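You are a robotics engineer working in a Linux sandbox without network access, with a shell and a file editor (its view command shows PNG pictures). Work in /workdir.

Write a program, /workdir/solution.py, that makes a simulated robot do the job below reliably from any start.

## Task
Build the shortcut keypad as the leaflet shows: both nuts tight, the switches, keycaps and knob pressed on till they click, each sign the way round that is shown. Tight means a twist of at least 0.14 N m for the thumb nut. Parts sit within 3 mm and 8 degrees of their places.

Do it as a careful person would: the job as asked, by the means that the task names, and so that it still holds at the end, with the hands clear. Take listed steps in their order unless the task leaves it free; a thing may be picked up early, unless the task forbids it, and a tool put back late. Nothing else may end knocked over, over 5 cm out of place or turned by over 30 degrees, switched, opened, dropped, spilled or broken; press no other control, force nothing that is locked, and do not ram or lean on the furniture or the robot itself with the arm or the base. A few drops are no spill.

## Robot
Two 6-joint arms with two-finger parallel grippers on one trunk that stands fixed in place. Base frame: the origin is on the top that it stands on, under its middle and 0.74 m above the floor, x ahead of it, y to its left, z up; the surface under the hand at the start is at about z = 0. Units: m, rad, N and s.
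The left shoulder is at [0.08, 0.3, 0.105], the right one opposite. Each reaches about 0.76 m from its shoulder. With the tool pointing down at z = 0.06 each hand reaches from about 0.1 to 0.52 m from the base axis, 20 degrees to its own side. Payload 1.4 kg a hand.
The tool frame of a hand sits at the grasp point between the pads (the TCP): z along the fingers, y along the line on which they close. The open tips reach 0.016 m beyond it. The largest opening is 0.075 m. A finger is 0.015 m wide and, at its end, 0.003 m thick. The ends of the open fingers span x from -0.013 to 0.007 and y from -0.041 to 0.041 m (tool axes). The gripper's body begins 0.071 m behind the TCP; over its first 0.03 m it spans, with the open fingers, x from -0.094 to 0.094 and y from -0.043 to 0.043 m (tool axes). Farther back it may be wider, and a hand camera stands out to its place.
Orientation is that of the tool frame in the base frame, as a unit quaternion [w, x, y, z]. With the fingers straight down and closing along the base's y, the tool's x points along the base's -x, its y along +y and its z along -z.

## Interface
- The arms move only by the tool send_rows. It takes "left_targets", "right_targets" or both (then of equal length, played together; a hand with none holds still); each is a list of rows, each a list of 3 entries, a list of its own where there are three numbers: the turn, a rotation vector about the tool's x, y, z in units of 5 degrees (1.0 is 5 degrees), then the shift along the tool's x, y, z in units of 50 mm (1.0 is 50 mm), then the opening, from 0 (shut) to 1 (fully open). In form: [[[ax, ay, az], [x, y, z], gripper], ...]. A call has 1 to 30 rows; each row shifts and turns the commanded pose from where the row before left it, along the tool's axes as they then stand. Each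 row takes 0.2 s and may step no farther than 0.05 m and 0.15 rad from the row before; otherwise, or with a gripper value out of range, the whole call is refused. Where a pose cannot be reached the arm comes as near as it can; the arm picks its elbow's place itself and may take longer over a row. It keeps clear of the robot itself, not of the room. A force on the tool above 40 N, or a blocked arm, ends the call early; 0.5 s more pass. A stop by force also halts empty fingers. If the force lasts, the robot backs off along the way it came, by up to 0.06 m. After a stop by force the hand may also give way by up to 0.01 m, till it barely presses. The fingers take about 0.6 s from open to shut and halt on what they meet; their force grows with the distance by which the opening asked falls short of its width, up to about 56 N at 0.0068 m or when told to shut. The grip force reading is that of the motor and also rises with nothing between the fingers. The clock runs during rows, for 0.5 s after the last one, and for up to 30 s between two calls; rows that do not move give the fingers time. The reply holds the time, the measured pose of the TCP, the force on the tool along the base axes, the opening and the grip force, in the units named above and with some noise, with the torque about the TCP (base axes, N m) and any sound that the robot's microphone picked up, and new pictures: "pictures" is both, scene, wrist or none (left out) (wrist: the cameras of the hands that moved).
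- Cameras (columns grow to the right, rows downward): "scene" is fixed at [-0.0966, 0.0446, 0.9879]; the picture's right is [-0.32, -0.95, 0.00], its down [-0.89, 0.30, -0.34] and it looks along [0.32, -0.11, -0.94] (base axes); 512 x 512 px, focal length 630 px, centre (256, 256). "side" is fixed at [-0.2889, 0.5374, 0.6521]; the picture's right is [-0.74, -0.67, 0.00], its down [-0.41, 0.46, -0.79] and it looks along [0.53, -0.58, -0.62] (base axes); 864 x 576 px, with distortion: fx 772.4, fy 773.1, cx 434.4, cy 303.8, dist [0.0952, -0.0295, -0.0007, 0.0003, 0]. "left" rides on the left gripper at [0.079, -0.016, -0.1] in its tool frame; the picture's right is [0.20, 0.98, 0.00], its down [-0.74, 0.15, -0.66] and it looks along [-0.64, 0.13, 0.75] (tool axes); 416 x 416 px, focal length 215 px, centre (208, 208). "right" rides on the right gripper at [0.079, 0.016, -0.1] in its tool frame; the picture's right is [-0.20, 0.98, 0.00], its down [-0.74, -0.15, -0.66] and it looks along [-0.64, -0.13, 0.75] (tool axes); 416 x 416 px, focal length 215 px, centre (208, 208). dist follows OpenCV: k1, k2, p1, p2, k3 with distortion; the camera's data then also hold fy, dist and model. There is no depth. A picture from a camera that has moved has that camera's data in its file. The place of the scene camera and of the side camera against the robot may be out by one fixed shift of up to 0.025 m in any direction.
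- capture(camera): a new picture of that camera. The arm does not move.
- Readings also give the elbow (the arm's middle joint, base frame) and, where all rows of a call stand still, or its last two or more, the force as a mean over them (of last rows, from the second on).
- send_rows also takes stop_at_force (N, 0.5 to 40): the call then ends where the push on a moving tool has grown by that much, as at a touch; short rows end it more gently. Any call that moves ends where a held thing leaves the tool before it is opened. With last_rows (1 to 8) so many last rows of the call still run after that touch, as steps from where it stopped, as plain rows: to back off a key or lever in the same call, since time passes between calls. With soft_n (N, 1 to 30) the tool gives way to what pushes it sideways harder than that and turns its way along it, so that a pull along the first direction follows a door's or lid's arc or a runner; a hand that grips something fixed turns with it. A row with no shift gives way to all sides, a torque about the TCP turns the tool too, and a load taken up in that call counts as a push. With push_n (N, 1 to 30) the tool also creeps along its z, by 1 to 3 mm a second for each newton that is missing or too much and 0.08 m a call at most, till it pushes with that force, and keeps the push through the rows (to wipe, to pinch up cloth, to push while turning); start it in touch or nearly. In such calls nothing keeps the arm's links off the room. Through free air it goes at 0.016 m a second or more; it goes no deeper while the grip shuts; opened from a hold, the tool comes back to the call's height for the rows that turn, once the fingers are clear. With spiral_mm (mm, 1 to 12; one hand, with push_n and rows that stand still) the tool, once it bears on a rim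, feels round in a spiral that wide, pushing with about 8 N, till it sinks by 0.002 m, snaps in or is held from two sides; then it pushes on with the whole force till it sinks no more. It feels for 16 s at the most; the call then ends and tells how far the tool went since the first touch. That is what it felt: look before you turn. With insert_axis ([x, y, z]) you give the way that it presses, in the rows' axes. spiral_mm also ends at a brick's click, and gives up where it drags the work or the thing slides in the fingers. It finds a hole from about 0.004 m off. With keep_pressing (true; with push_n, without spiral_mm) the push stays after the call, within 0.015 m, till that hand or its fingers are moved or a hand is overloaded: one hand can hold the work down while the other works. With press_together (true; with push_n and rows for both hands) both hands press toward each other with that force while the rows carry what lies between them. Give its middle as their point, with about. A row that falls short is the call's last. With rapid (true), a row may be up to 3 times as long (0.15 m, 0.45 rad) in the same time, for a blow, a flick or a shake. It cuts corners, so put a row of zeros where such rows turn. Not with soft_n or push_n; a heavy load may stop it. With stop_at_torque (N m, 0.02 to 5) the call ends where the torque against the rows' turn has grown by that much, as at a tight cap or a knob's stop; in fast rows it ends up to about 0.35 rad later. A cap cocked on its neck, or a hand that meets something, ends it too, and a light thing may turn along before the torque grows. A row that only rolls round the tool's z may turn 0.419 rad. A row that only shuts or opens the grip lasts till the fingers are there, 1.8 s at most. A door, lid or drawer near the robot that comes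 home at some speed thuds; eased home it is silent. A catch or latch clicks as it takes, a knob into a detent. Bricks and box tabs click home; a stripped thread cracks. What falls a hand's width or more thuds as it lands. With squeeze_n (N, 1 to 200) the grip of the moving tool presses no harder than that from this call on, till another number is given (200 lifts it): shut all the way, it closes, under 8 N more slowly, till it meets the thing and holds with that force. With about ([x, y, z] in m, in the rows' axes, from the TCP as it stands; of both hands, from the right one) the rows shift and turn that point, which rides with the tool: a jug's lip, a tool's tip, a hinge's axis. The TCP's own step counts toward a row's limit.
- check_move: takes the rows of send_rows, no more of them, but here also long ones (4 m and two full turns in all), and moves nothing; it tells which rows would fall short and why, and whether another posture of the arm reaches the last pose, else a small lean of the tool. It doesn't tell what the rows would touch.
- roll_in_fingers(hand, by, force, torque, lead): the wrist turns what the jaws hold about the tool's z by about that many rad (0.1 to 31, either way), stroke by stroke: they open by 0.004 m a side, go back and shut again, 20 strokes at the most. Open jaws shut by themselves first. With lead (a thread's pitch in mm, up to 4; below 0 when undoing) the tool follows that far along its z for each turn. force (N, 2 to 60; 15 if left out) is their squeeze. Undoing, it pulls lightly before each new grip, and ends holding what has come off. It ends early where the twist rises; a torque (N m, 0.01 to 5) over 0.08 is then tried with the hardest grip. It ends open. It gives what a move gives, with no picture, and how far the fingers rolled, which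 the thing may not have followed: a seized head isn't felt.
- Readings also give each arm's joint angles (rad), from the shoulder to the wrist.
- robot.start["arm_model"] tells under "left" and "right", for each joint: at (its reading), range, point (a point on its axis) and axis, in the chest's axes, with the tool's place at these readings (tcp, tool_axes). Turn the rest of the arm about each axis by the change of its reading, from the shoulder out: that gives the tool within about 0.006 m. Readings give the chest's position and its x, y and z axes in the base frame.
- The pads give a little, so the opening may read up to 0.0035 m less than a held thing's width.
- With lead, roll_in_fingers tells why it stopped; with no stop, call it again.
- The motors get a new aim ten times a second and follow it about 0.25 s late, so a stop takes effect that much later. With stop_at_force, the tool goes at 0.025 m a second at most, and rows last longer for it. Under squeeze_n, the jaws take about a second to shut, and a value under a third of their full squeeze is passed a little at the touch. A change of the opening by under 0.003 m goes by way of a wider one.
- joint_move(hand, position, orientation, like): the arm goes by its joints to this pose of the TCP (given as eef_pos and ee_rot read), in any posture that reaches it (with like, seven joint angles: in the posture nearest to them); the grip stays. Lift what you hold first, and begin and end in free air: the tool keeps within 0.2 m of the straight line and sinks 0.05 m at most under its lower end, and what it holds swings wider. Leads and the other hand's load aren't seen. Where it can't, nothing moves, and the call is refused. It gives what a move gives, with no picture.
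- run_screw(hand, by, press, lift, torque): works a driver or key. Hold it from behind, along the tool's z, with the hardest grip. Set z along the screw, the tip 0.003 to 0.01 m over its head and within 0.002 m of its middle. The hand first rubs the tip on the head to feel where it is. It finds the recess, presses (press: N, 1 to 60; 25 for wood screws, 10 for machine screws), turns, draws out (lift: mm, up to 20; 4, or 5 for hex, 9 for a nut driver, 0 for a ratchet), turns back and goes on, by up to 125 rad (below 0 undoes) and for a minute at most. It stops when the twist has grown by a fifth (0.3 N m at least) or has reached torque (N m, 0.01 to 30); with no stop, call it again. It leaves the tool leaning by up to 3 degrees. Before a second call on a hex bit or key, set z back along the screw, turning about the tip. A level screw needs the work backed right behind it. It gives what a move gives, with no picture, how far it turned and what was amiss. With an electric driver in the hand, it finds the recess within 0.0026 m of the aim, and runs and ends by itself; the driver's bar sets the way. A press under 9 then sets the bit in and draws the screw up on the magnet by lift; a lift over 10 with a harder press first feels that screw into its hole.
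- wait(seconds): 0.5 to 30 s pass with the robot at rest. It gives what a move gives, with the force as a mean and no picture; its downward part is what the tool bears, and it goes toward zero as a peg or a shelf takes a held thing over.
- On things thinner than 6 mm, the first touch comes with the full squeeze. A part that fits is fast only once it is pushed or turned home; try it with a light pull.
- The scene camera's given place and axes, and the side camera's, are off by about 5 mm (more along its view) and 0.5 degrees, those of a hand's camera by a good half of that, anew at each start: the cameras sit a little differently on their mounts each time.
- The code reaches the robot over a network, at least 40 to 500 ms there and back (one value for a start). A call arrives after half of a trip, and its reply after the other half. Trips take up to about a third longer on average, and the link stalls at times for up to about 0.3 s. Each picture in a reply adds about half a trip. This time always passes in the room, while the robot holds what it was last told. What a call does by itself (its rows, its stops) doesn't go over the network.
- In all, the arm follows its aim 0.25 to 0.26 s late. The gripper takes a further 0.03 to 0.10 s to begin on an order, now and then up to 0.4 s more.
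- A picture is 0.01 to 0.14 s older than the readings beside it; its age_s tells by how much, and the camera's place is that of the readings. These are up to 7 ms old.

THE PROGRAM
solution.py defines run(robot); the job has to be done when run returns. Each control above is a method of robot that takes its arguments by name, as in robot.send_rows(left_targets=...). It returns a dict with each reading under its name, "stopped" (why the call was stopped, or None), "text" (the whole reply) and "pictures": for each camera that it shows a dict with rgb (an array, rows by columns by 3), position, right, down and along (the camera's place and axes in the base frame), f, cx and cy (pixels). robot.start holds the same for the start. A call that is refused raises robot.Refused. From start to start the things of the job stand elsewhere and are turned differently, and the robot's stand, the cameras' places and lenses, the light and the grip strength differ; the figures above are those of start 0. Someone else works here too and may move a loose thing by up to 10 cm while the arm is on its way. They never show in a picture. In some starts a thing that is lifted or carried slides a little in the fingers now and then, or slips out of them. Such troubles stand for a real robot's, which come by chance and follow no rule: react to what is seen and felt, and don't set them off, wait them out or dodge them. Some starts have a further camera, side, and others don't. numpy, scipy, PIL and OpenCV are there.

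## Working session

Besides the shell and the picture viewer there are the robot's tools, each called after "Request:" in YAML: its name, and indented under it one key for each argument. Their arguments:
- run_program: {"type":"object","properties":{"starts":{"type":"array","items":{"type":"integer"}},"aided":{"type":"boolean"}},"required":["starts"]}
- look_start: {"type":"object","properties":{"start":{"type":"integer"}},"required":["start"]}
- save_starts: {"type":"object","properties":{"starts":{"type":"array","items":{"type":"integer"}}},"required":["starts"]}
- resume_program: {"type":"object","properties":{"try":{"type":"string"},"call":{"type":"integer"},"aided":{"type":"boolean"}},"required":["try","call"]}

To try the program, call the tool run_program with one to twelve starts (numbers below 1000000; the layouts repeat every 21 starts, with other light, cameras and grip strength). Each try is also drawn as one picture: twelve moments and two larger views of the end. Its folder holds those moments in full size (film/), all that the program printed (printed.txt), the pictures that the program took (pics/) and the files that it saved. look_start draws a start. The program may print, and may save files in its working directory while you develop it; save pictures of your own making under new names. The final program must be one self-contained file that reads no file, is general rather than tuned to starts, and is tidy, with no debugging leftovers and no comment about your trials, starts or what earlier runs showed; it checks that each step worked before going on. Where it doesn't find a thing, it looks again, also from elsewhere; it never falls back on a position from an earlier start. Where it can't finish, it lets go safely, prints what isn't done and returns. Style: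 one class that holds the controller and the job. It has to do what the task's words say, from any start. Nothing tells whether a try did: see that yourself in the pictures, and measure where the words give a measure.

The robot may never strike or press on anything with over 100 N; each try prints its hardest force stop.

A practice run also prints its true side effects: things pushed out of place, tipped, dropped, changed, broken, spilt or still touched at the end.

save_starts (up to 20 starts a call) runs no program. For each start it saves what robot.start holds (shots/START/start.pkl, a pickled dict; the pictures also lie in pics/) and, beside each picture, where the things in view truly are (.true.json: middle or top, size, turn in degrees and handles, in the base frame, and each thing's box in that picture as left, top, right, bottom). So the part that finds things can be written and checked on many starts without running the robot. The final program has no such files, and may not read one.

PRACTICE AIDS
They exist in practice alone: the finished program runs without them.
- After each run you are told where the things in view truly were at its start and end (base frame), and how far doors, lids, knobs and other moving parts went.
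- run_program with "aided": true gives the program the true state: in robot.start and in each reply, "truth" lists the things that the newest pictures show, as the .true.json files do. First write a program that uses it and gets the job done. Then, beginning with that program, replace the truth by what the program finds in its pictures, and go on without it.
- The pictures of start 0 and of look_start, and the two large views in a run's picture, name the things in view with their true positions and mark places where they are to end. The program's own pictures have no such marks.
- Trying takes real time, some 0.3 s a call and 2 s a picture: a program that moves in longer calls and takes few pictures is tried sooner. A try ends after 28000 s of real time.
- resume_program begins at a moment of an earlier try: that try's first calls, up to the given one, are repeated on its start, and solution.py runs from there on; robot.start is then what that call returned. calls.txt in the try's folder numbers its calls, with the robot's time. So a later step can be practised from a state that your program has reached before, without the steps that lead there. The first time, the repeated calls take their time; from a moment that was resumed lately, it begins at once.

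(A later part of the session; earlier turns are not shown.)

Request:
run_program:
  starts: [76,77,78,79,80,81,82,83,84,85,88,95]
  aided: true

```text
start 76: the program ran to its end; ended at 1289 s after 676 calls; force stops 0; side effects: none; picture: runs/053_start76/film.png
truly, at the start (base frame, m): keypad base middle [0.157, 0.022, 0.019], turned 89.0 degrees; circuit board middle [0.302, -0.014, 0.019], turned -103.0 degrees; switch plate middle [0.377, -0.05, 0.012], turned -90.0 degrees; thumb nut middle [0.387, 0.142, 0.007], turned 11.0 degrees; thumb nut middle [0.055, 0.135, 0.007], turned 169.0 degrees; red key switch middle [0.165, 0.179, 0.008], turned -162.0 degrees; blue key switch middle [0.098, 0.167, 0.008], turned 20.0 degrees; yellow key switch middle [0.281, 0.263, 0.008], turned -150.0 degrees; green key switch middle [0.302, 0.153, 0.008], turned -16.0 degrees; brown key switch middle [0.12, 0.203, 0.008], turned 39.0 degrees; teal keycap middle [0.32, -0.369, 0.006], turned 68.0 degrees; orange keycap middle [0.151, -0.141, 0.006], turned 44.0 degrees; purple keycap middle [0.302, -0.328, 0.006], turned -105.0 degrees; pink keycap middle [0.051, -0.143, 0.006], turned -61.0 degrees; cream keycap middle [0.112, -0.215, 0.006], turned -58.0 degrees; knurled knob middle [0.388, -0.194, 0.009], turned -119.0 degrees
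truly, at the end (base frame, m): keypad base middle [0.157, 0.022, 0.019], turned 89.0 degrees; circuit board middle [0.15, 0.022, 0.027], turned 89.0 degrees; switch plate middle [0.15, 0.022, 0.023], turned -91.0 degrees; thumb nut middle [0.147, -0.073, 0.032], turned -7.0 degrees; thumb nut middle [0.055, 0.135, 0.007], turned 169.0 degrees; red key switch middle [0.261, 0.158, 0.008], turned -174.0 degrees; blue key switch middle [0.098, 0.167, 0.008], turned 20.0 degrees; yellow key switch middle [0.281, 0.263, 0.008], turned -150.0 degrees; green key switch middle [0.302, 0.153, 0.008], turned -16.0 degrees; brown key switch middle [0.12, 0.203, 0.008], turned 39.0 degrees; teal keycap middle [0.32, -0.369, 0.006], turned 68.0 degrees; orange keycap middle [0.151, -0.141, 0.006], turned 44.0 degrees; purple keycap middle [0.302, -0.328, 0.006], turned -105.0 degrees; pink keycap middle [0.051, -0.143, 0.006], turned -61.0 degrees; cream keycap middle [0.112, -0.215, 0.006], turned -58.0 degrees; knurled knob middle [0.388, -0.194, 0.009], turned -119.0 degrees
EXC Stuck('the second nut could not be fitted')
cpu 113

start 77: the program ran to its end; ended at 1509 s after 1003 calls; force stops 0; side effects: kp cap cream is still touched; picture: runs/053_start77/film.png
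truly, at the start (base frame, m): keypad base middle [0.248, 0.005, 0.019], turned -102.0 degrees; circuit board middle [0.347, 0.0, 0.019], turned -90.0 degrees; switch plate middle [0.423, 0.007, 0.012], turned -96.0 degrees; thumb nut middle [0.156, 0.202, 0.007], turned -36.0 degrees; thumb nut middle [0.437, 0.218, 0.007], turned -100.0 degrees; red key switch middle [0.256, 0.208, 0.008], turned -170.0 degrees; blue key switch middle [0.294, 0.177, 0.008], turned 166.0 degrees; yellow key switch middle [0.202, 0.208, 0.008], turned -72.0 degrees; green key switch middle [0.189, 0.278, 0.008], turned 45.0 degrees; brown key switch middle [0.335, 0.205, 0.008], turned -56.0 degrees; teal keycap middle [0.212, -0.237, 0.006], turned -129.0 degrees; orange keycap middle [0.093, -0.115, 0.006], turned -116.0 degrees; purple keycap middle [0.066, -0.023, 0.006], turned -87.0 degrees; pink keycap middle [0.415, -0.181, 0.006], turned 168.0 degrees; cream keycap middle [0.165, -0.146, 0.006], turned 130.0 degrees; knurled knob middle [0.282, -0.205, 0.009], turned 82.0 degrees
truly, at the end (base frame, m): keypad base middle [0.248, 0.005, 0.019], turned -103.0 degrees; circuit board middle [0.255, 0.004, 0.027], turned -103.0 degrees; switch plate middle [0.255, 0.004, 0.023], turned -103.0 degrees; thumb nut middle [0.276, 0.096, 0.032], turned -78.0 degrees; thumb nut middle [0.235, -0.089, 0.032], turned -156.0 degrees; red key switch middle [0.268, 0.063, 0.028], turned 168.0 degrees; blue key switch middle [0.263, 0.039, 0.028], turned 167.0 degrees; yellow key switch middle [0.258, 0.016, 0.028], turned -103.0 degrees; green key switch middle [0.252, -0.007, 0.028], turned -103.0 degrees; brown key switch middle [0.247, -0.031, 0.028], turned -102.0 degrees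; teal keycap middle [0.268, 0.063, 0.037], turned -104.0 degrees; orange keycap middle [0.263, 0.039, 0.037], turned -103.0 degrees; purple keycap middle [0.258, 0.016, 0.037], turned -102.0 degrees; pink keycap middle [0.252, -0.007, 0.037], turned -103.0 degrees; cream keycap middle [0.251, -0.03, 0.062], turned -103.0 degrees; knurled knob middle [0.282, -0.205, 0.009], turned 82.0 degrees
cpu 116

start 78: the program ran to its end; ended at 1507 s after 1001 calls; force stops 0; side effects: none; picture: runs/053_start78/film.png
truly, at the start (base frame, m): keypad base middle [0.226, -0.076, 0.019], turned -91.0 degrees; circuit board middle [0.415, 0.14, 0.009], turned 70.0 degrees; switch plate middle [0.427, -0.1, 0.012], turned -90.0 degrees; thumb nut middle [0.253, 0.247, 0.007], turned -65.0 degrees; thumb nut middle [0.304, 0.065, 0.007], turned -105.0 degrees; red key switch middle [0.311, -0.008, 0.008], turned 91.0 degrees; blue key switch middle [0.307, -0.094, 0.008], turned -110.0 degrees; yellow key switch middle [0.31, -0.052, 0.008], turned -60.0 degrees; green key switch middle [0.157, 0.273, 0.008], turned -86.0 degrees; brown key switch middle [0.216, 0.097, 0.008], turned 180.0 degrees; teal keycap middle [0.083, -0.166, 0.006], turned 76.0 degrees; orange keycap middle [0.21, -0.248, 0.006], turned -26.0 degrees; purple keycap middle [0.145, -0.128, 0.006], turned -155.0 degrees; pink keycap middle [0.118, -0.254, 0.006], turned 71.0 degrees; cream keycap middle [0.301, -0.345, 0.006], turned -62.0 degrees; knurled knob middle [0.308, -0.227, 0.009], turned -4.0 degrees
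truly, at the end (base frame, m): keypad base middle [0.225, -0.076, 0.019], turned -92.0 degrees; circuit board middle [0.232, -0.076, 0.027], turned -91.0 degrees; switch plate middle [0.232, -0.076, 0.023], turned -91.0 degrees; thumb nut middle [0.234, 0.019, 0.032], turned -107.0 degrees; thumb nut middle [0.229, -0.171, 0.032], turned -127.0 degrees; red key switch middle [0.233, -0.016, 0.028], turned 89.0 degrees; blue key switch middle [0.232, -0.04, 0.028], turned -91.0 degrees; yellow key switch middle [0.232, -0.064, 0.028], turned -1.0 degrees; green key switch middle [0.231, -0.088, 0.028], turned -1.0 degrees; brown key switch middle [0.231, -0.112, 0.028], turned -91.0 degrees; teal keycap middle [0.316, 0.016, 0.006], turned -46.0 degrees; orange keycap middle [0.21, -0.248, 0.006], turned -26.0 degrees; purple keycap middle [0.145, -0.128, 0.006], turned -155.0 degrees; pink keycap middle [0.118, -0.254, 0.006], turned 71.0 degrees; cream keycap middle [0.301, -0.345, 0.006], turned -62.0 degrees; knurled knob middle [0.308, -0.227, 0.009], turned -4.0 degrees
cpu 115

start 79: the program ran to its end; ended at 1374 s after 1001 calls; force stops 0; side effects: kp nut0 is still touched; picture: runs/053_start79/film.png
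truly, at the start (base frame, m): keypad base middle [0.248, 0.0, 0.019], turned -90.0 degrees; circuit board middle [0.152, -0.173, 0.009], turned -178.0 degrees; switch plate middle [0.419, -0.008, 0.012], turned -88.0 degrees; thumb nut middle [0.288, 0.272, 0.007], turned -7.0 degrees; thumb nut middle [0.23, 0.274, 0.007], turned -111.0 degrees; red key switch middle [0.285, 0.186, 0.008], turned -85.0 degrees; blue key switch middle [0.141, -0.005, 0.008], turned -91.0 degrees; yellow key switch middle [0.325, 0.207, 0.008], turned 6.0 degrees; green key switch middle [0.355, 0.263, 0.008], turned -74.0 degrees; brown key switch middle [0.159, 0.217, 0.008], turned 4.0 degrees; teal keycap middle [0.401, -0.308, 0.006], turned 33.0 degrees; orange keycap middle [0.236, -0.313, 0.006], turned 41.0 degrees; purple keycap middle [0.136, 0.05, 0.006], turned 138.0 degrees; pink keycap middle [0.419, -0.166, 0.006], turned -167.0 degrees; cream keycap middle [0.44, -0.247, 0.006], turned 32.0 degrees; knurled knob middle [0.34, 0.116, 0.009], turned 25.0 degrees
truly, at the end (base frame, m): keypad base middle [0.247, 0.0, 0.019], turned -90.0 degrees; circuit board middle [0.254, 0.0, 0.027], turned -90.0 degrees; switch plate middle [0.254, 0.0, 0.023], turned -90.0 degrees; thumb nut middle [0.255, -0.095, 0.032], turned -40.0 degrees; thumb nut middle [0.253, 0.095, 0.032], turned -150.0 degrees; red key switch middle [0.253, 0.06, 0.028], turned -90.0 degrees; blue key switch middle [0.253, 0.036, 0.028], turned -90.0 degrees; yellow key switch middle [0.254, 0.012, 0.028], turned 0.0 degrees; green key switch middle [0.254, -0.012, 0.028], turned -90.0 degrees; brown key switch middle [0.254, -0.036, 0.028], turned 0.0 degrees; teal keycap middle [0.401, -0.308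, 0.006], turned 33.0 degrees; orange keycap middle [0.236, -0.313, 0.006], turned 41.0 degrees; purple keycap middle [0.136, 0.05, 0.006], turned 138.0 degrees; pink keycap middle [0.419, -0.166, 0.006], turned -167.0 degrees; cream keycap middle [0.44, -0.247, 0.006], turned 32.0 degrees; knurled knob middle [0.34, 0.116, 0.009], turned 25.0 degrees
cpu 105

start 80: the program ran to its end; ended at 724 s after 455 calls; force stops 5, the hardest at 40 N; side effects: none; picture: runs/053_start80/film.png
truly, at the start (base frame, m): keypad base middle [0.261, -0.001, 0.019], turned -93.0 degrees; circuit board middle [0.347, 0.0, 0.019], turned -90.0 degrees; switch plate middle [0.422, -0.001, 0.012], turned -83.0 degrees; thumb nut middle [0.35, 0.212, 0.007], turned -135.0 degrees; thumb nut middle [0.373, 0.283, 0.007], turned -48.0 degrees; red key switch middle [0.19, 0.282, 0.008], turned 40.0 degrees; blue key switch middle [0.073, 0.081, 0.008], turned -24.0 degrees; yellow key switch middle [0.15, 0.03, 0.008], turned -171.0 degrees; green key switch middle [0.26, 0.384, 0.008], turned 23.0 degrees; brown key switch middle [0.247, 0.265, 0.008], turned 176.0 degrees; teal keycap middle [0.174, -0.057, 0.006], turned 61.0 degrees; orange keycap middle [0.338, -0.24, 0.006], turned 173.0 degrees; purple keycap middle [0.334, -0.292, 0.006], turned -82.0 degrees; pink keycap middle [0.317, -0.145, 0.006], turned -145.0 degrees; cream keycap middle [0.239, -0.287, 0.006], turned 121.0 degrees; knurled knob middle [0.146, -0.172, 0.009], turned -9.0 degrees
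truly, at the end (base frame, m): keypad base middle [0.26, -0.001, 0.019], turned -93.0 degrees; circuit board middle [0.267, -0.001, 0.027], turned -93.0 degrees; switch plate middle [0.32, -0.021, 0.011], turned -93.0 degrees; thumb nut middle [0.35, 0.212, 0.007], turned -135.0 degrees; thumb nut middle [0.373, 0.283, 0.007], turned -48.0 degrees; red key switch middle [0.19, 0.282, 0.008], turned 40.0 degrees; blue key switch middle [0.073, 0.081, 0.008], turned -24.0 degrees; yellow key switch middle [0.15, 0.03, 0.008], turned -171.0 degrees; green key switch middle [0.26, 0.384, 0.008], turned 23.0 degrees; brown key switch middle [0.247, 0.265, 0.008], turned 176.0 degrees; teal keycap middle [0.174, -0.057, 0.006], turned 61.0 degrees; orange keycap middle [0.338, -0.24, 0.006], turned 173.0 degrees; purple keycap middle [0.334, -0.292, 0.006], turned -82.0 degrees; pink keycap middle [0.317, -0.145, 0.006], turned -145.0 degrees; cream keycap middle [0.239, -0.287, 0.006], turned 121.0 degrees; knurled knob middle [0.146, -0.172, 0.009], turned -9.0 degrees
EXC Stuck('the plate could not be fitted')
cpu 118

start 81: the program ran to its end; ended at 1300 s after 1003 calls; force stops 0; side effects: kp nut0 is still touched; picture: runs/053_start81/film.png
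truly, at the start (base frame, m): keypad base middle [0.26, 0.005, 0.019], turned -87.0 degrees; circuit board middle [0.353, 0.008, 0.019], turned -89.0 degrees; switch plate middle [0.421, 0.001, 0.012], turned -88.0 degrees; thumb nut middle [0.229, 0.191, 0.007], turned 140.0 degrees; thumb nut middle [0.151, 0.255, 0.007], turned 61.0 degrees; red key switch middle [0.371, 0.227, 0.008], turned 88.0 degrees; blue key switch middle [0.188, 0.375, 0.008], turned -164.0 degrees; yellow key switch middle [0.131, 0.151, 0.008], turned 130.0 degrees; green key switch middle [0.305, 0.192, 0.008], turned 129.0 degrees; brown key switch middle [0.159, 0.053, 0.008], turned -129.0 degrees; teal keycap middle [0.126, -0.169, 0.006], turned -12.0 degrees; orange keycap middle [0.323, -0.177, 0.006], turned -37.0 degrees; purple keycap middle [0.441, -0.225, 0.006], turned 97.0 degrees; pink keycap middle [0.18, -0.21, 0.006], turned 115.0 degrees; cream keycap middle [0.229, -0.301, 0.006], turned 30.0 degrees; knurled knob middle [0.287, -0.244, 0.009], turned 170.0 degrees
truly, at the end (base frame, m): keypad base middle [0.257, 0.005, 0.019], turned -87.0 degrees; circuit board middle [0.264, 0.006, 0.027], turned -87.0 degrees; switch plate middle [0.264, 0.006, 0.023], turned -87.0 degrees; thumb nut middle [0.259, 0.101, 0.032], turned 103.0 degrees; thumb nut middle [0.27, -0.089, 0.032], turned 13.0 degrees; red key switch middle [0.261, 0.066, 0.028], turned 3.0 degrees; blue key switch middle [0.262, 0.042, 0.028], turned -177.0 degrees; yellow key switch middle [0.264, 0.018, 0.028], turned 93.0 degrees; green key switch middle [0.265, -0.006, 0.028], turned 93.0 degrees; brown key switch middle [0.266, -0.03, 0.028], turned -177.0 degrees; teal keycap middle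 [0.126, -0.169, 0.006], turned -12.0 degrees; orange keycap middle [0.323, -0.177, 0.006], turned -37.0 degrees; purple keycap middle [0.441, -0.225, 0.006], turned 97.0 degrees; pink keycap middle [0.18, -0.21, 0.006], turned 115.0 degrees; cream keycap middle [0.229, -0.301, 0.006], turned 30.0 degrees; knurled knob middle [0.287, -0.244, 0.009], turned 170.0 degrees
cpu 106

start 82: the program ran to its end; ended at 77 s after 30 calls; force stops 0; side effects: none; picture: runs/053_start82/film.png
truly, at the start (base frame, m): keypad base middle [0.238, -0.069, 0.019], turned -91.0 degrees; circuit board middle [0.383, -0.226, 0.015], turned 131.0 degrees; switch plate middle [0.453, -0.126, 0.012], turned -84.0 degrees; thumb nut middle [0.346, -0.093, 0.007], turned -158.0 degrees; thumb nut middle [0.1, 0.03, 0.007], turned 75.0 degrees; red key switch middle [0.389, 0.02, 0.008], turned -174.0 degrees; blue key switch middle [0.146, 0.138, 0.008], turned 93.0 degrees; yellow key switch middle [0.266, 0.188, 0.008], turned 3.0 degrees; green key switch middle [0.345, 0.138, 0.008], turned -83.0 degrees; brown key switch middle [0.484, 0.08, 0.008], turned -172.0 degrees; teal keycap middle [0.268, -0.308, 0.006], turned 100.0 degrees; orange keycap middle [0.14, -0.306, 0.006], turned -122.0 degrees; purple keycap middle [0.089, -0.122, 0.006], turned -67.0 degrees; pink keycap middle [0.239, -0.238, 0.006], turned 54.0 degrees; cream keycap middle [0.154, -0.115, 0.006], turned -146.0 degrees; knurled knob middle [0.285, 0.131, 0.009], turned -142.0 degrees
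truly, at the end (base frame, m): keypad base middle [0.238, -0.069, 0.019], turned -91.0 degrees; circuit board middle [0.383, -0.226, 0.015], turned 131.0 degrees; switch plate middle [0.453, -0.126, 0.012], turned -84.0 degrees; thumb nut middle [0.346, -0.093, 0.007], turned -158.0 degrees; thumb nut middle [0.1, 0.03, 0.007], turned 75.0 degrees; red key switch middle [0.389, 0.02, 0.008], turned -174.0 degrees; blue key switch middle [0.146, 0.138, 0.008], turned 93.0 degrees; yellow key switch middle [0.266, 0.188, 0.008], turned 3.0 degrees; green key switch middle [0.345, 0.138, 0.008], turned -83.0 degrees; brown key switch middle [0.484, 0.08, 0.008], turned -172.0 degrees; teal keycap middle [0.268, -0.308, 0.006], turned 100.0 degrees; orange keycap middle [0.14, -0.306, 0.006], turned -122.0 degrees; purple keycap middle [0.089, -0.122, 0.006], turned -67.0 degrees; pink keycap middle [0.239, -0.238, 0.006], turned 54.0 degrees; cream keycap middle [0.154, -0.115, 0.006], turned -146.0 degrees; knurled knob middle [0.285, 0.131, 0.009], turned -142.0 degrees
/workdir/kp.py:207: RuntimeWarning: invalid value encountered in log
  shade = np.log((colours.mean(-1) + 20) / (wanted.mean() + 20))
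EXC AttributeError("'NoneType' object has no attribute 'query'")
cpu 26

start 83: the program ran to its end; ended at 1183 s after 823 calls; force stops 0; side effects: none; picture: runs/053_start83/film.png
truly, at the start (base frame, m): keypad base middle [0.234, -0.076, 0.019], turned -93.0 degrees; circuit board middle [0.355, -0.057, 0.019], turned -106.0 degrees; switch plate middle [0.427, -0.1, 0.012], turned -90.0 degrees; thumb nut middle [0.195, 0.134, 0.007], turned -120.0 degrees; thumb nut middle [0.438, 0.091, 0.007], turned -103.0 degrees; red key switch middle [0.09, -0.159, 0.008], turned -6.0 degrees; blue key switch middle [0.303, 0.158, 0.008], turned 178.0 degrees; yellow key switch middle [0.147, -0.135, 0.008], turned -129.0 degrees; green key switch middle [0.157, 0.16, 0.008], turned 171.0 degrees; brown key switch middle [0.201, 0.203, 0.008], turned -3.0 degrees; teal keycap middle [0.354, -0.223, 0.006], turned -68.0 degrees; orange keycap middle [0.33, -0.321, 0.006], turned 147.0 degrees; purple keycap middle [0.205, -0.328, 0.006], turned -113.0 degrees; pink keycap middle [0.249, -0.255, 0.006], turned -7.0 degrees; cream keycap middle [0.132, -0.205, 0.006], turned -148.0 degrees; knurled knob middle [0.397, -0.386, 0.009], turned 173.0 degrees
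truly, at the end (base frame, m): keypad base middle [0.233, -0.076, 0.019], turned -93.0 degrees; circuit board middle [0.24, -0.077, 0.027], turned -93.0 degrees; switch plate middle [0.24, -0.076, 0.023], turned -93.0 degrees; thumb nut middle [0.245, 0.019, 0.032], turned -165.0 degrees; thumb nut middle [0.438, 0.091, 0.007], turned -103.0 degrees; red key switch middle [0.09, -0.159, 0.008], turned -6.0 degrees; blue key switch middle [0.303, 0.158, 0.008], turned 178.0 degrees; yellow key switch middle [0.147, -0.135, 0.008], turned -129.0 degrees; green key switch middle [0.157, 0.16, 0.008], turned 171.0 degrees; brown key switch middle [0.201, 0.203, 0.008], turned -3.0 degrees; teal keycap middle [0.354, -0.223, 0.006], turned -68.0 degrees; orange keycap middle [0.33, -0.321, 0.006], turned 147.0 degrees; purple keycap middle [0.205, -0.328, 0.006], turned -113.0 degrees; pink keycap middle [0.249, -0.255, 0.006], turned -7.0 degrees; cream keycap middle [0.132, -0.205, 0.006], turned -148.0 degrees; knurled knob middle [0.397, -0.386, 0.009], turned 173.0 degrees
EXC Stuck('the second nut could not be fitted')
cpu 153

start 84: the program ran to its end; ended at 1032 s after 716 calls; force stops 0; side effects: none; picture: runs/053_start84/film.png
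truly, at the start (base frame, m): keypad base middle [0.202, -0.019, 0.019], turned -92.0 degrees; circuit board middle [0.297, -0.05, 0.019], turned -90.0 degrees; switch plate middle [0.371, -0.051, 0.012], turned -85.0 degrees; thumb nut middle [0.233, 0.14, 0.007], turned -83.0 degrees; thumb nut middle [0.014, 0.071, 0.007], turned 162.0 degrees; red key switch middle [0.007, 0.189, 0.008], turned -52.0 degrees; blue key switch middle [0.358, 0.239, 0.008], turned 14.0 degrees; yellow key switch middle [0.068, 0.091, 0.008], turned -13.0 degrees; green key switch middle [0.037, 0.137, 0.008], turned -5.0 degrees; brown key switch middle [0.084, 0.023, 0.008], turned -74.0 degrees; teal keycap middle [0.093, -0.043, 0.006], turned 22.0 degrees; orange keycap middle [0.052, -0.096, 0.006], turned -179.0 degrees; purple keycap middle [0.203, -0.235, 0.006], turned 2.0 degrees; pink keycap middle [0.155, -0.318, 0.006], turned 169.0 degrees; cream keycap middle [0.202, -0.295, 0.006], turned 50.0 degrees; knurled knob middle [0.401, -0.263, 0.009], turned 60.0 degrees
truly, at the end (base frame, m): keypad base middle [0.202, -0.019, 0.019], turned -92.0 degrees; circuit board middle [0.207, -0.021, 0.037], turned -92.0 degrees; switch plate middle [0.371, -0.051, 0.012], turned -85.0 degrees; thumb nut middle [0.233, 0.14, 0.007], turned -83.0 degrees; thumb nut middle [0.014, 0.071, 0.007], turned 162.0 degrees; red key switch middle [0.007, 0.189, 0.008], turned -52.0 degrees; blue key switch middle [0.358, 0.239, 0.008], turned 14.0 degrees; yellow key switch middle [0.068, 0.091, 0.008], turned -13.0 degrees; green key switch middle [0.037, 0.137, 0.008], turned -5.0 degrees; brown key switch middle [0.084, 0.023, 0.008], turned -74.0 degrees; teal keycap middle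 [0.093, -0.043, 0.006], turned 22.0 degrees; orange keycap middle [0.052, -0.096, 0.006], turned -179.0 degrees; purple keycap middle [0.203, -0.235, 0.006], turned 2.0 degrees; pink keycap middle [0.155, -0.318, 0.006], turned 169.0 degrees; cream keycap middle [0.202, -0.295, 0.006], turned 50.0 degrees; knurled knob middle [0.401, -0.263, 0.009], turned 60.0 degrees
EXC Stuck('the board is nowhere to be seen')
cpu 118

start 85: the program ran to its end; ended at 1206 s after 787 calls; force stops 0; side effects: none; picture: runs/053_start85/film.png
truly, at the start (base frame, m): keypad base middle [0.118, -0.071, 0.019], turned 93.0 degrees; circuit board middle [0.346, -0.059, 0.019], turned -87.0 degrees; switch plate middle [0.435, -0.059, 0.012], turned -91.0 degrees; thumb nut middle [0.439, 0.083, 0.007], turned -23.0 degrees; thumb nut middle [0.153, 0.262, 0.007], turned 134.0 degrees; red key switch middle [0.228, 0.185, 0.008], turned -138.0 degrees; blue key switch middle [0.187, -0.191, 0.008], turned -149.0 degrees; yellow key switch middle [0.242, -0.004, 0.008], turned 76.0 degrees; green key switch middle [0.333, 0.195, 0.008], turned -159.0 degrees; brown key switch middle [0.384, 0.224, 0.008], turned 126.0 degrees; teal keycap middle [0.031, -0.102, 0.006], turned 130.0 degrees; orange keycap middle [0.441, -0.281, 0.006], turned 76.0 degrees; purple keycap middle [0.195, -0.046, 0.006], turned 128.0 degrees; pink keycap middle [0.242, -0.353, 0.006], turned 48.0 degrees; cream keycap middle [0.286, -0.296, 0.006], turned -52.0 degrees; knurled knob middle [0.227, -0.131, 0.009], turned 48.0 degrees
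truly, at the end (base frame, m): keypad base middle [0.117, -0.071, 0.019], turned 93.0 degrees; circuit board middle [0.111, -0.071, 0.027], turned 93.0 degrees; switch plate middle [0.111, -0.071, 0.023], turned -87.0 degrees; thumb nut middle [0.439, 0.083, 0.007], turned -23.0 degrees; thumb nut middle [0.115, -0.166, 0.032], turned 96.0 degrees; red key switch middle [0.228, 0.185, 0.008], turned -138.0 degrees; blue key switch middle [0.187, -0.191, 0.008], turned -149.0 degrees; yellow key switch middle [0.242, -0.004, 0.008], turned 76.0 degrees; green key switch middle [0.333, 0.195, 0.008], turned -159.0 degrees; brown key switch middle [0.384, 0.224, 0.008], turned 126.0 degrees; teal keycap middle [0.031, -0.102, 0.006], turned 130.0 degrees; orange keycap middle [0.441, -0.281, 0.006], turned 76.0 degrees; purple keycap middle [0.195, -0.046, 0.006], turned 128.0 degrees; pink keycap middle [0.242, -0.353, 0.006], turned 48.0 degrees; cream keycap middle [0.286, -0.296, 0.006], turned -52.0 degrees; knurled knob middle [0.227, -0.131, 0.009], turned 48.0 degrees
EXC Stuck('the second nut could not be fitted')
cpu 113

start 88: the program ran to its end; ended at 1390 s after 1003 calls; force stops 0; side effects: none; picture: runs/053_start88/film.png
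truly, at the start (base frame, m): keypad base middle [0.197, -0.121, 0.019], turned -1.0 degrees; circuit board middle [0.377, 0.032, 0.015], turned -106.0 degrees; switch plate middle [0.419, -0.099, 0.012], turned -89.0 degrees; thumb nut middle [0.237, 0.086, 0.007], turned 18.0 degrees; thumb nut middle [0.295, 0.24, 0.007], turned 139.0 degrees; red key switch middle [0.125, -0.007, 0.008], turned 159.0 degrees; blue key switch middle [0.282, -0.271, 0.008], turned -159.0 degrees; yellow key switch middle [0.288, -0.045, 0.008], turned -152.0 degrees; green key switch middle [0.107, 0.137, 0.008], turned 30.0 degrees; brown key switch middle [0.298, 0.002, 0.008], turned 175.0 degrees; teal keycap middle [0.123, -0.385, 0.006], turned 31.0 degrees; orange keycap middle [0.171, -0.305, 0.006], turned -69.0 degrees; purple keycap middle [0.247, -0.031, 0.006], turned -33.0 degrees; pink keycap middle [0.144, -0.261, 0.006], turned -88.0 degrees; cream keycap middle [0.178, -0.216, 0.006], turned 90.0 degrees; knurled knob middle [0.225, -0.36, 0.009], turned -159.0 degrees
truly, at the end (base frame, m): keypad base middle [0.197, -0.12, 0.019], turned -2.0 degrees; circuit board middle [0.197, -0.113, 0.027], turned -2.0 degrees; switch plate middle [0.197, -0.113, 0.023], turned 178.0 degrees; thumb nut middle [0.103, -0.11, 0.032], turned -26.0 degrees; thumb nut middle [0.292, -0.115, 0.032], turned 100.0 degrees; red key switch middle [0.137, -0.111, 0.029], turned 88.0 degrees; blue key switch middle [0.161, -0.112, 0.028], turned 179.0 degrees; yellow key switch middle [0.185, -0.113, 0.028], turned 179.0 degrees; green key switch middle [0.209, -0.113, 0.028], turned -2.0 degrees; brown key switch middle [0.233, -0.114, 0.028], turned 179.0 degrees; teal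 keycap middle [0.137, -0.111, 0.038], turned -2.0 degrees; orange keycap middle [0.33, -0.031, 0.006], turned -46.0 degrees; purple keycap middle [0.247, -0.031, 0.006], turned -33.0 degrees; pink keycap middle [0.144, -0.261, 0.006], turned -88.0 degrees; cream keycap middle [0.178, -0.216, 0.006], turned 90.0 degrees; knurled knob middle [0.225, -0.36, 0.009], turned -159.0 degrees
cpu 111

start 95: the program ran to its end; ended at 234 s after 137 calls; force stops 0; side effects: kp board is still touched; picture: runs/053_start95/film.png
truly, at the start (base frame, m): keypad base middle [0.232, -0.081, 0.019], turned -77.0 degrees; circuit board middle [0.352, -0.102, 0.019], turned -95.0 degrees; switch plate middle [0.455, -0.108, 0.01], turned -85.0 degrees; thumb nut middle [0.045, 0.073, 0.007], turned 32.0 degrees; thumb nut middle [0.341, 0.089, 0.007], turned -116.0 degrees; red key switch middle [0.234, -0.259, 0.008], turned -53.0 degrees; blue key switch middle [0.417, 0.141, 0.008], turned -136.0 degrees; yellow key switch middle [0.312, 0.141, 0.008], turned -30.0 degrees; green key switch middle [0.104, 0.176, 0.008], turned -142.0 degrees; brown key switch middle [0.16, 0.108, 0.008], turned 77.0 degrees; teal keycap middle [0.137, -0.035, 0.006], turned 95.0 degrees; orange keycap middle [0.26, -0.38, 0.006], turned 161.0 degrees; purple keycap middle [0.139, -0.246, 0.006], turned -72.0 degrees; pink keycap middle [0.289, -0.229, 0.006], turned 1.0 degrees; cream keycap middle [0.397, -0.317, 0.006], turned -53.0 degrees; knurled knob middle [0.116, -0.15, 0.009], turned -84.0 degrees
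truly, at the end (base frame, m): keypad base middle [0.232, -0.081, 0.019], turned -77.0 degrees; circuit board middle [0.24, 0.142, 0.018], turned -2.0 degrees; switch plate middle [0.455, -0.108, 0.01], turned -85.0 degrees; thumb nut middle [0.045, 0.073, 0.007], turned 32.0 degrees; thumb nut middle [0.341, 0.089, 0.007], turned -116.0 degrees; red key switch middle [0.234, -0.259, 0.008], turned -53.0 degrees; blue key switch middle [0.417, 0.141, 0.008], turned -136.0 degrees; yellow key switch middle [0.312, 0.141, 0.008], turned -30.0 degrees; green key switch middle [0.104, 0.176, 0.008], turned -142.0 degrees; brown key switch middle [0.16, 0.108, 0.008], turned 77.0 degrees; teal keycap middle [0.137, -0.035, 0.006], turned 95.0 degrees; orange keycap middle [0.26, -0.38, 0.006], turned 161.0 degrees; purple keycap middle [0.139, -0.246, 0.006], turned -72.0 degrees; pink keycap middle [0.289, -0.229, 0.006], turned 1.0 degrees; cream keycap middle [0.397, -0.317, 0.006], turned -53.0 degrees; knurled knob middle [0.116, -0.15, 0.009], turned -84.0 degrees
EXC Refused('row 1 steps farther than a row can; nothing moved')
cpu 64
```

```bash
cd /workdir; ls; wc -l src/*.py
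```

```text
__pycache__
a1.py
a10.py
a11.py
a12.py
a13.py
a14.py
a15.py
a16.py
a17.py
a18.py
a19.py
a2.py
a20.py
a21.py
a22.py
a23.py
a24.py
a25.py
a26.py
a27.py
a3.py
a4.py
a5.py
a6.py
a7.py
a8.py
a9.py
ba.py
base.pkl
base.py
board.pkl
cal0.pkl
calib0.py
ctl.py
dev.py
dv.py
e1.py
e2.py
e3.py
e4.py
e5.py
ed.py
finger.pkl
hard.pkl
hop.py
hs.py
kp.py
last.py
lg.py
lg2.py
lr.py
lv.sh
meds.pkl
mk.sh
mont.py
o.txt
o1.pkl
o1.py
o1.txt
o2.pkl
o2.txt
pics
plate.pkl
q1.py
q2.py
rp.py
runs
shots
small.pkl
solution.py
src
src_old6
st
start0
t1.py
t10.py
t11.py
t12.py
t13.py
t14.py
t15.py
t16.py
t17.py
t18.py
t19.py
t2.py
t20.py
t21.py
t22.py
t3.py
t4.py
t5.py
t6.py
t7.py
t8.py
t9.py
truth.py
vf.py
view
views0.pkl
vis0.py
x1.py
   68 src/00_head.py
   89 src/10_math.py
  129 src/15_shapes.py
  238 src/20_arm.py
  218 src/30_camera.py
  173 src/40_find.py
  167 src/50_plan.py
  392 src/60_handle.py
   79 src/70_job.py
 1553 total
```

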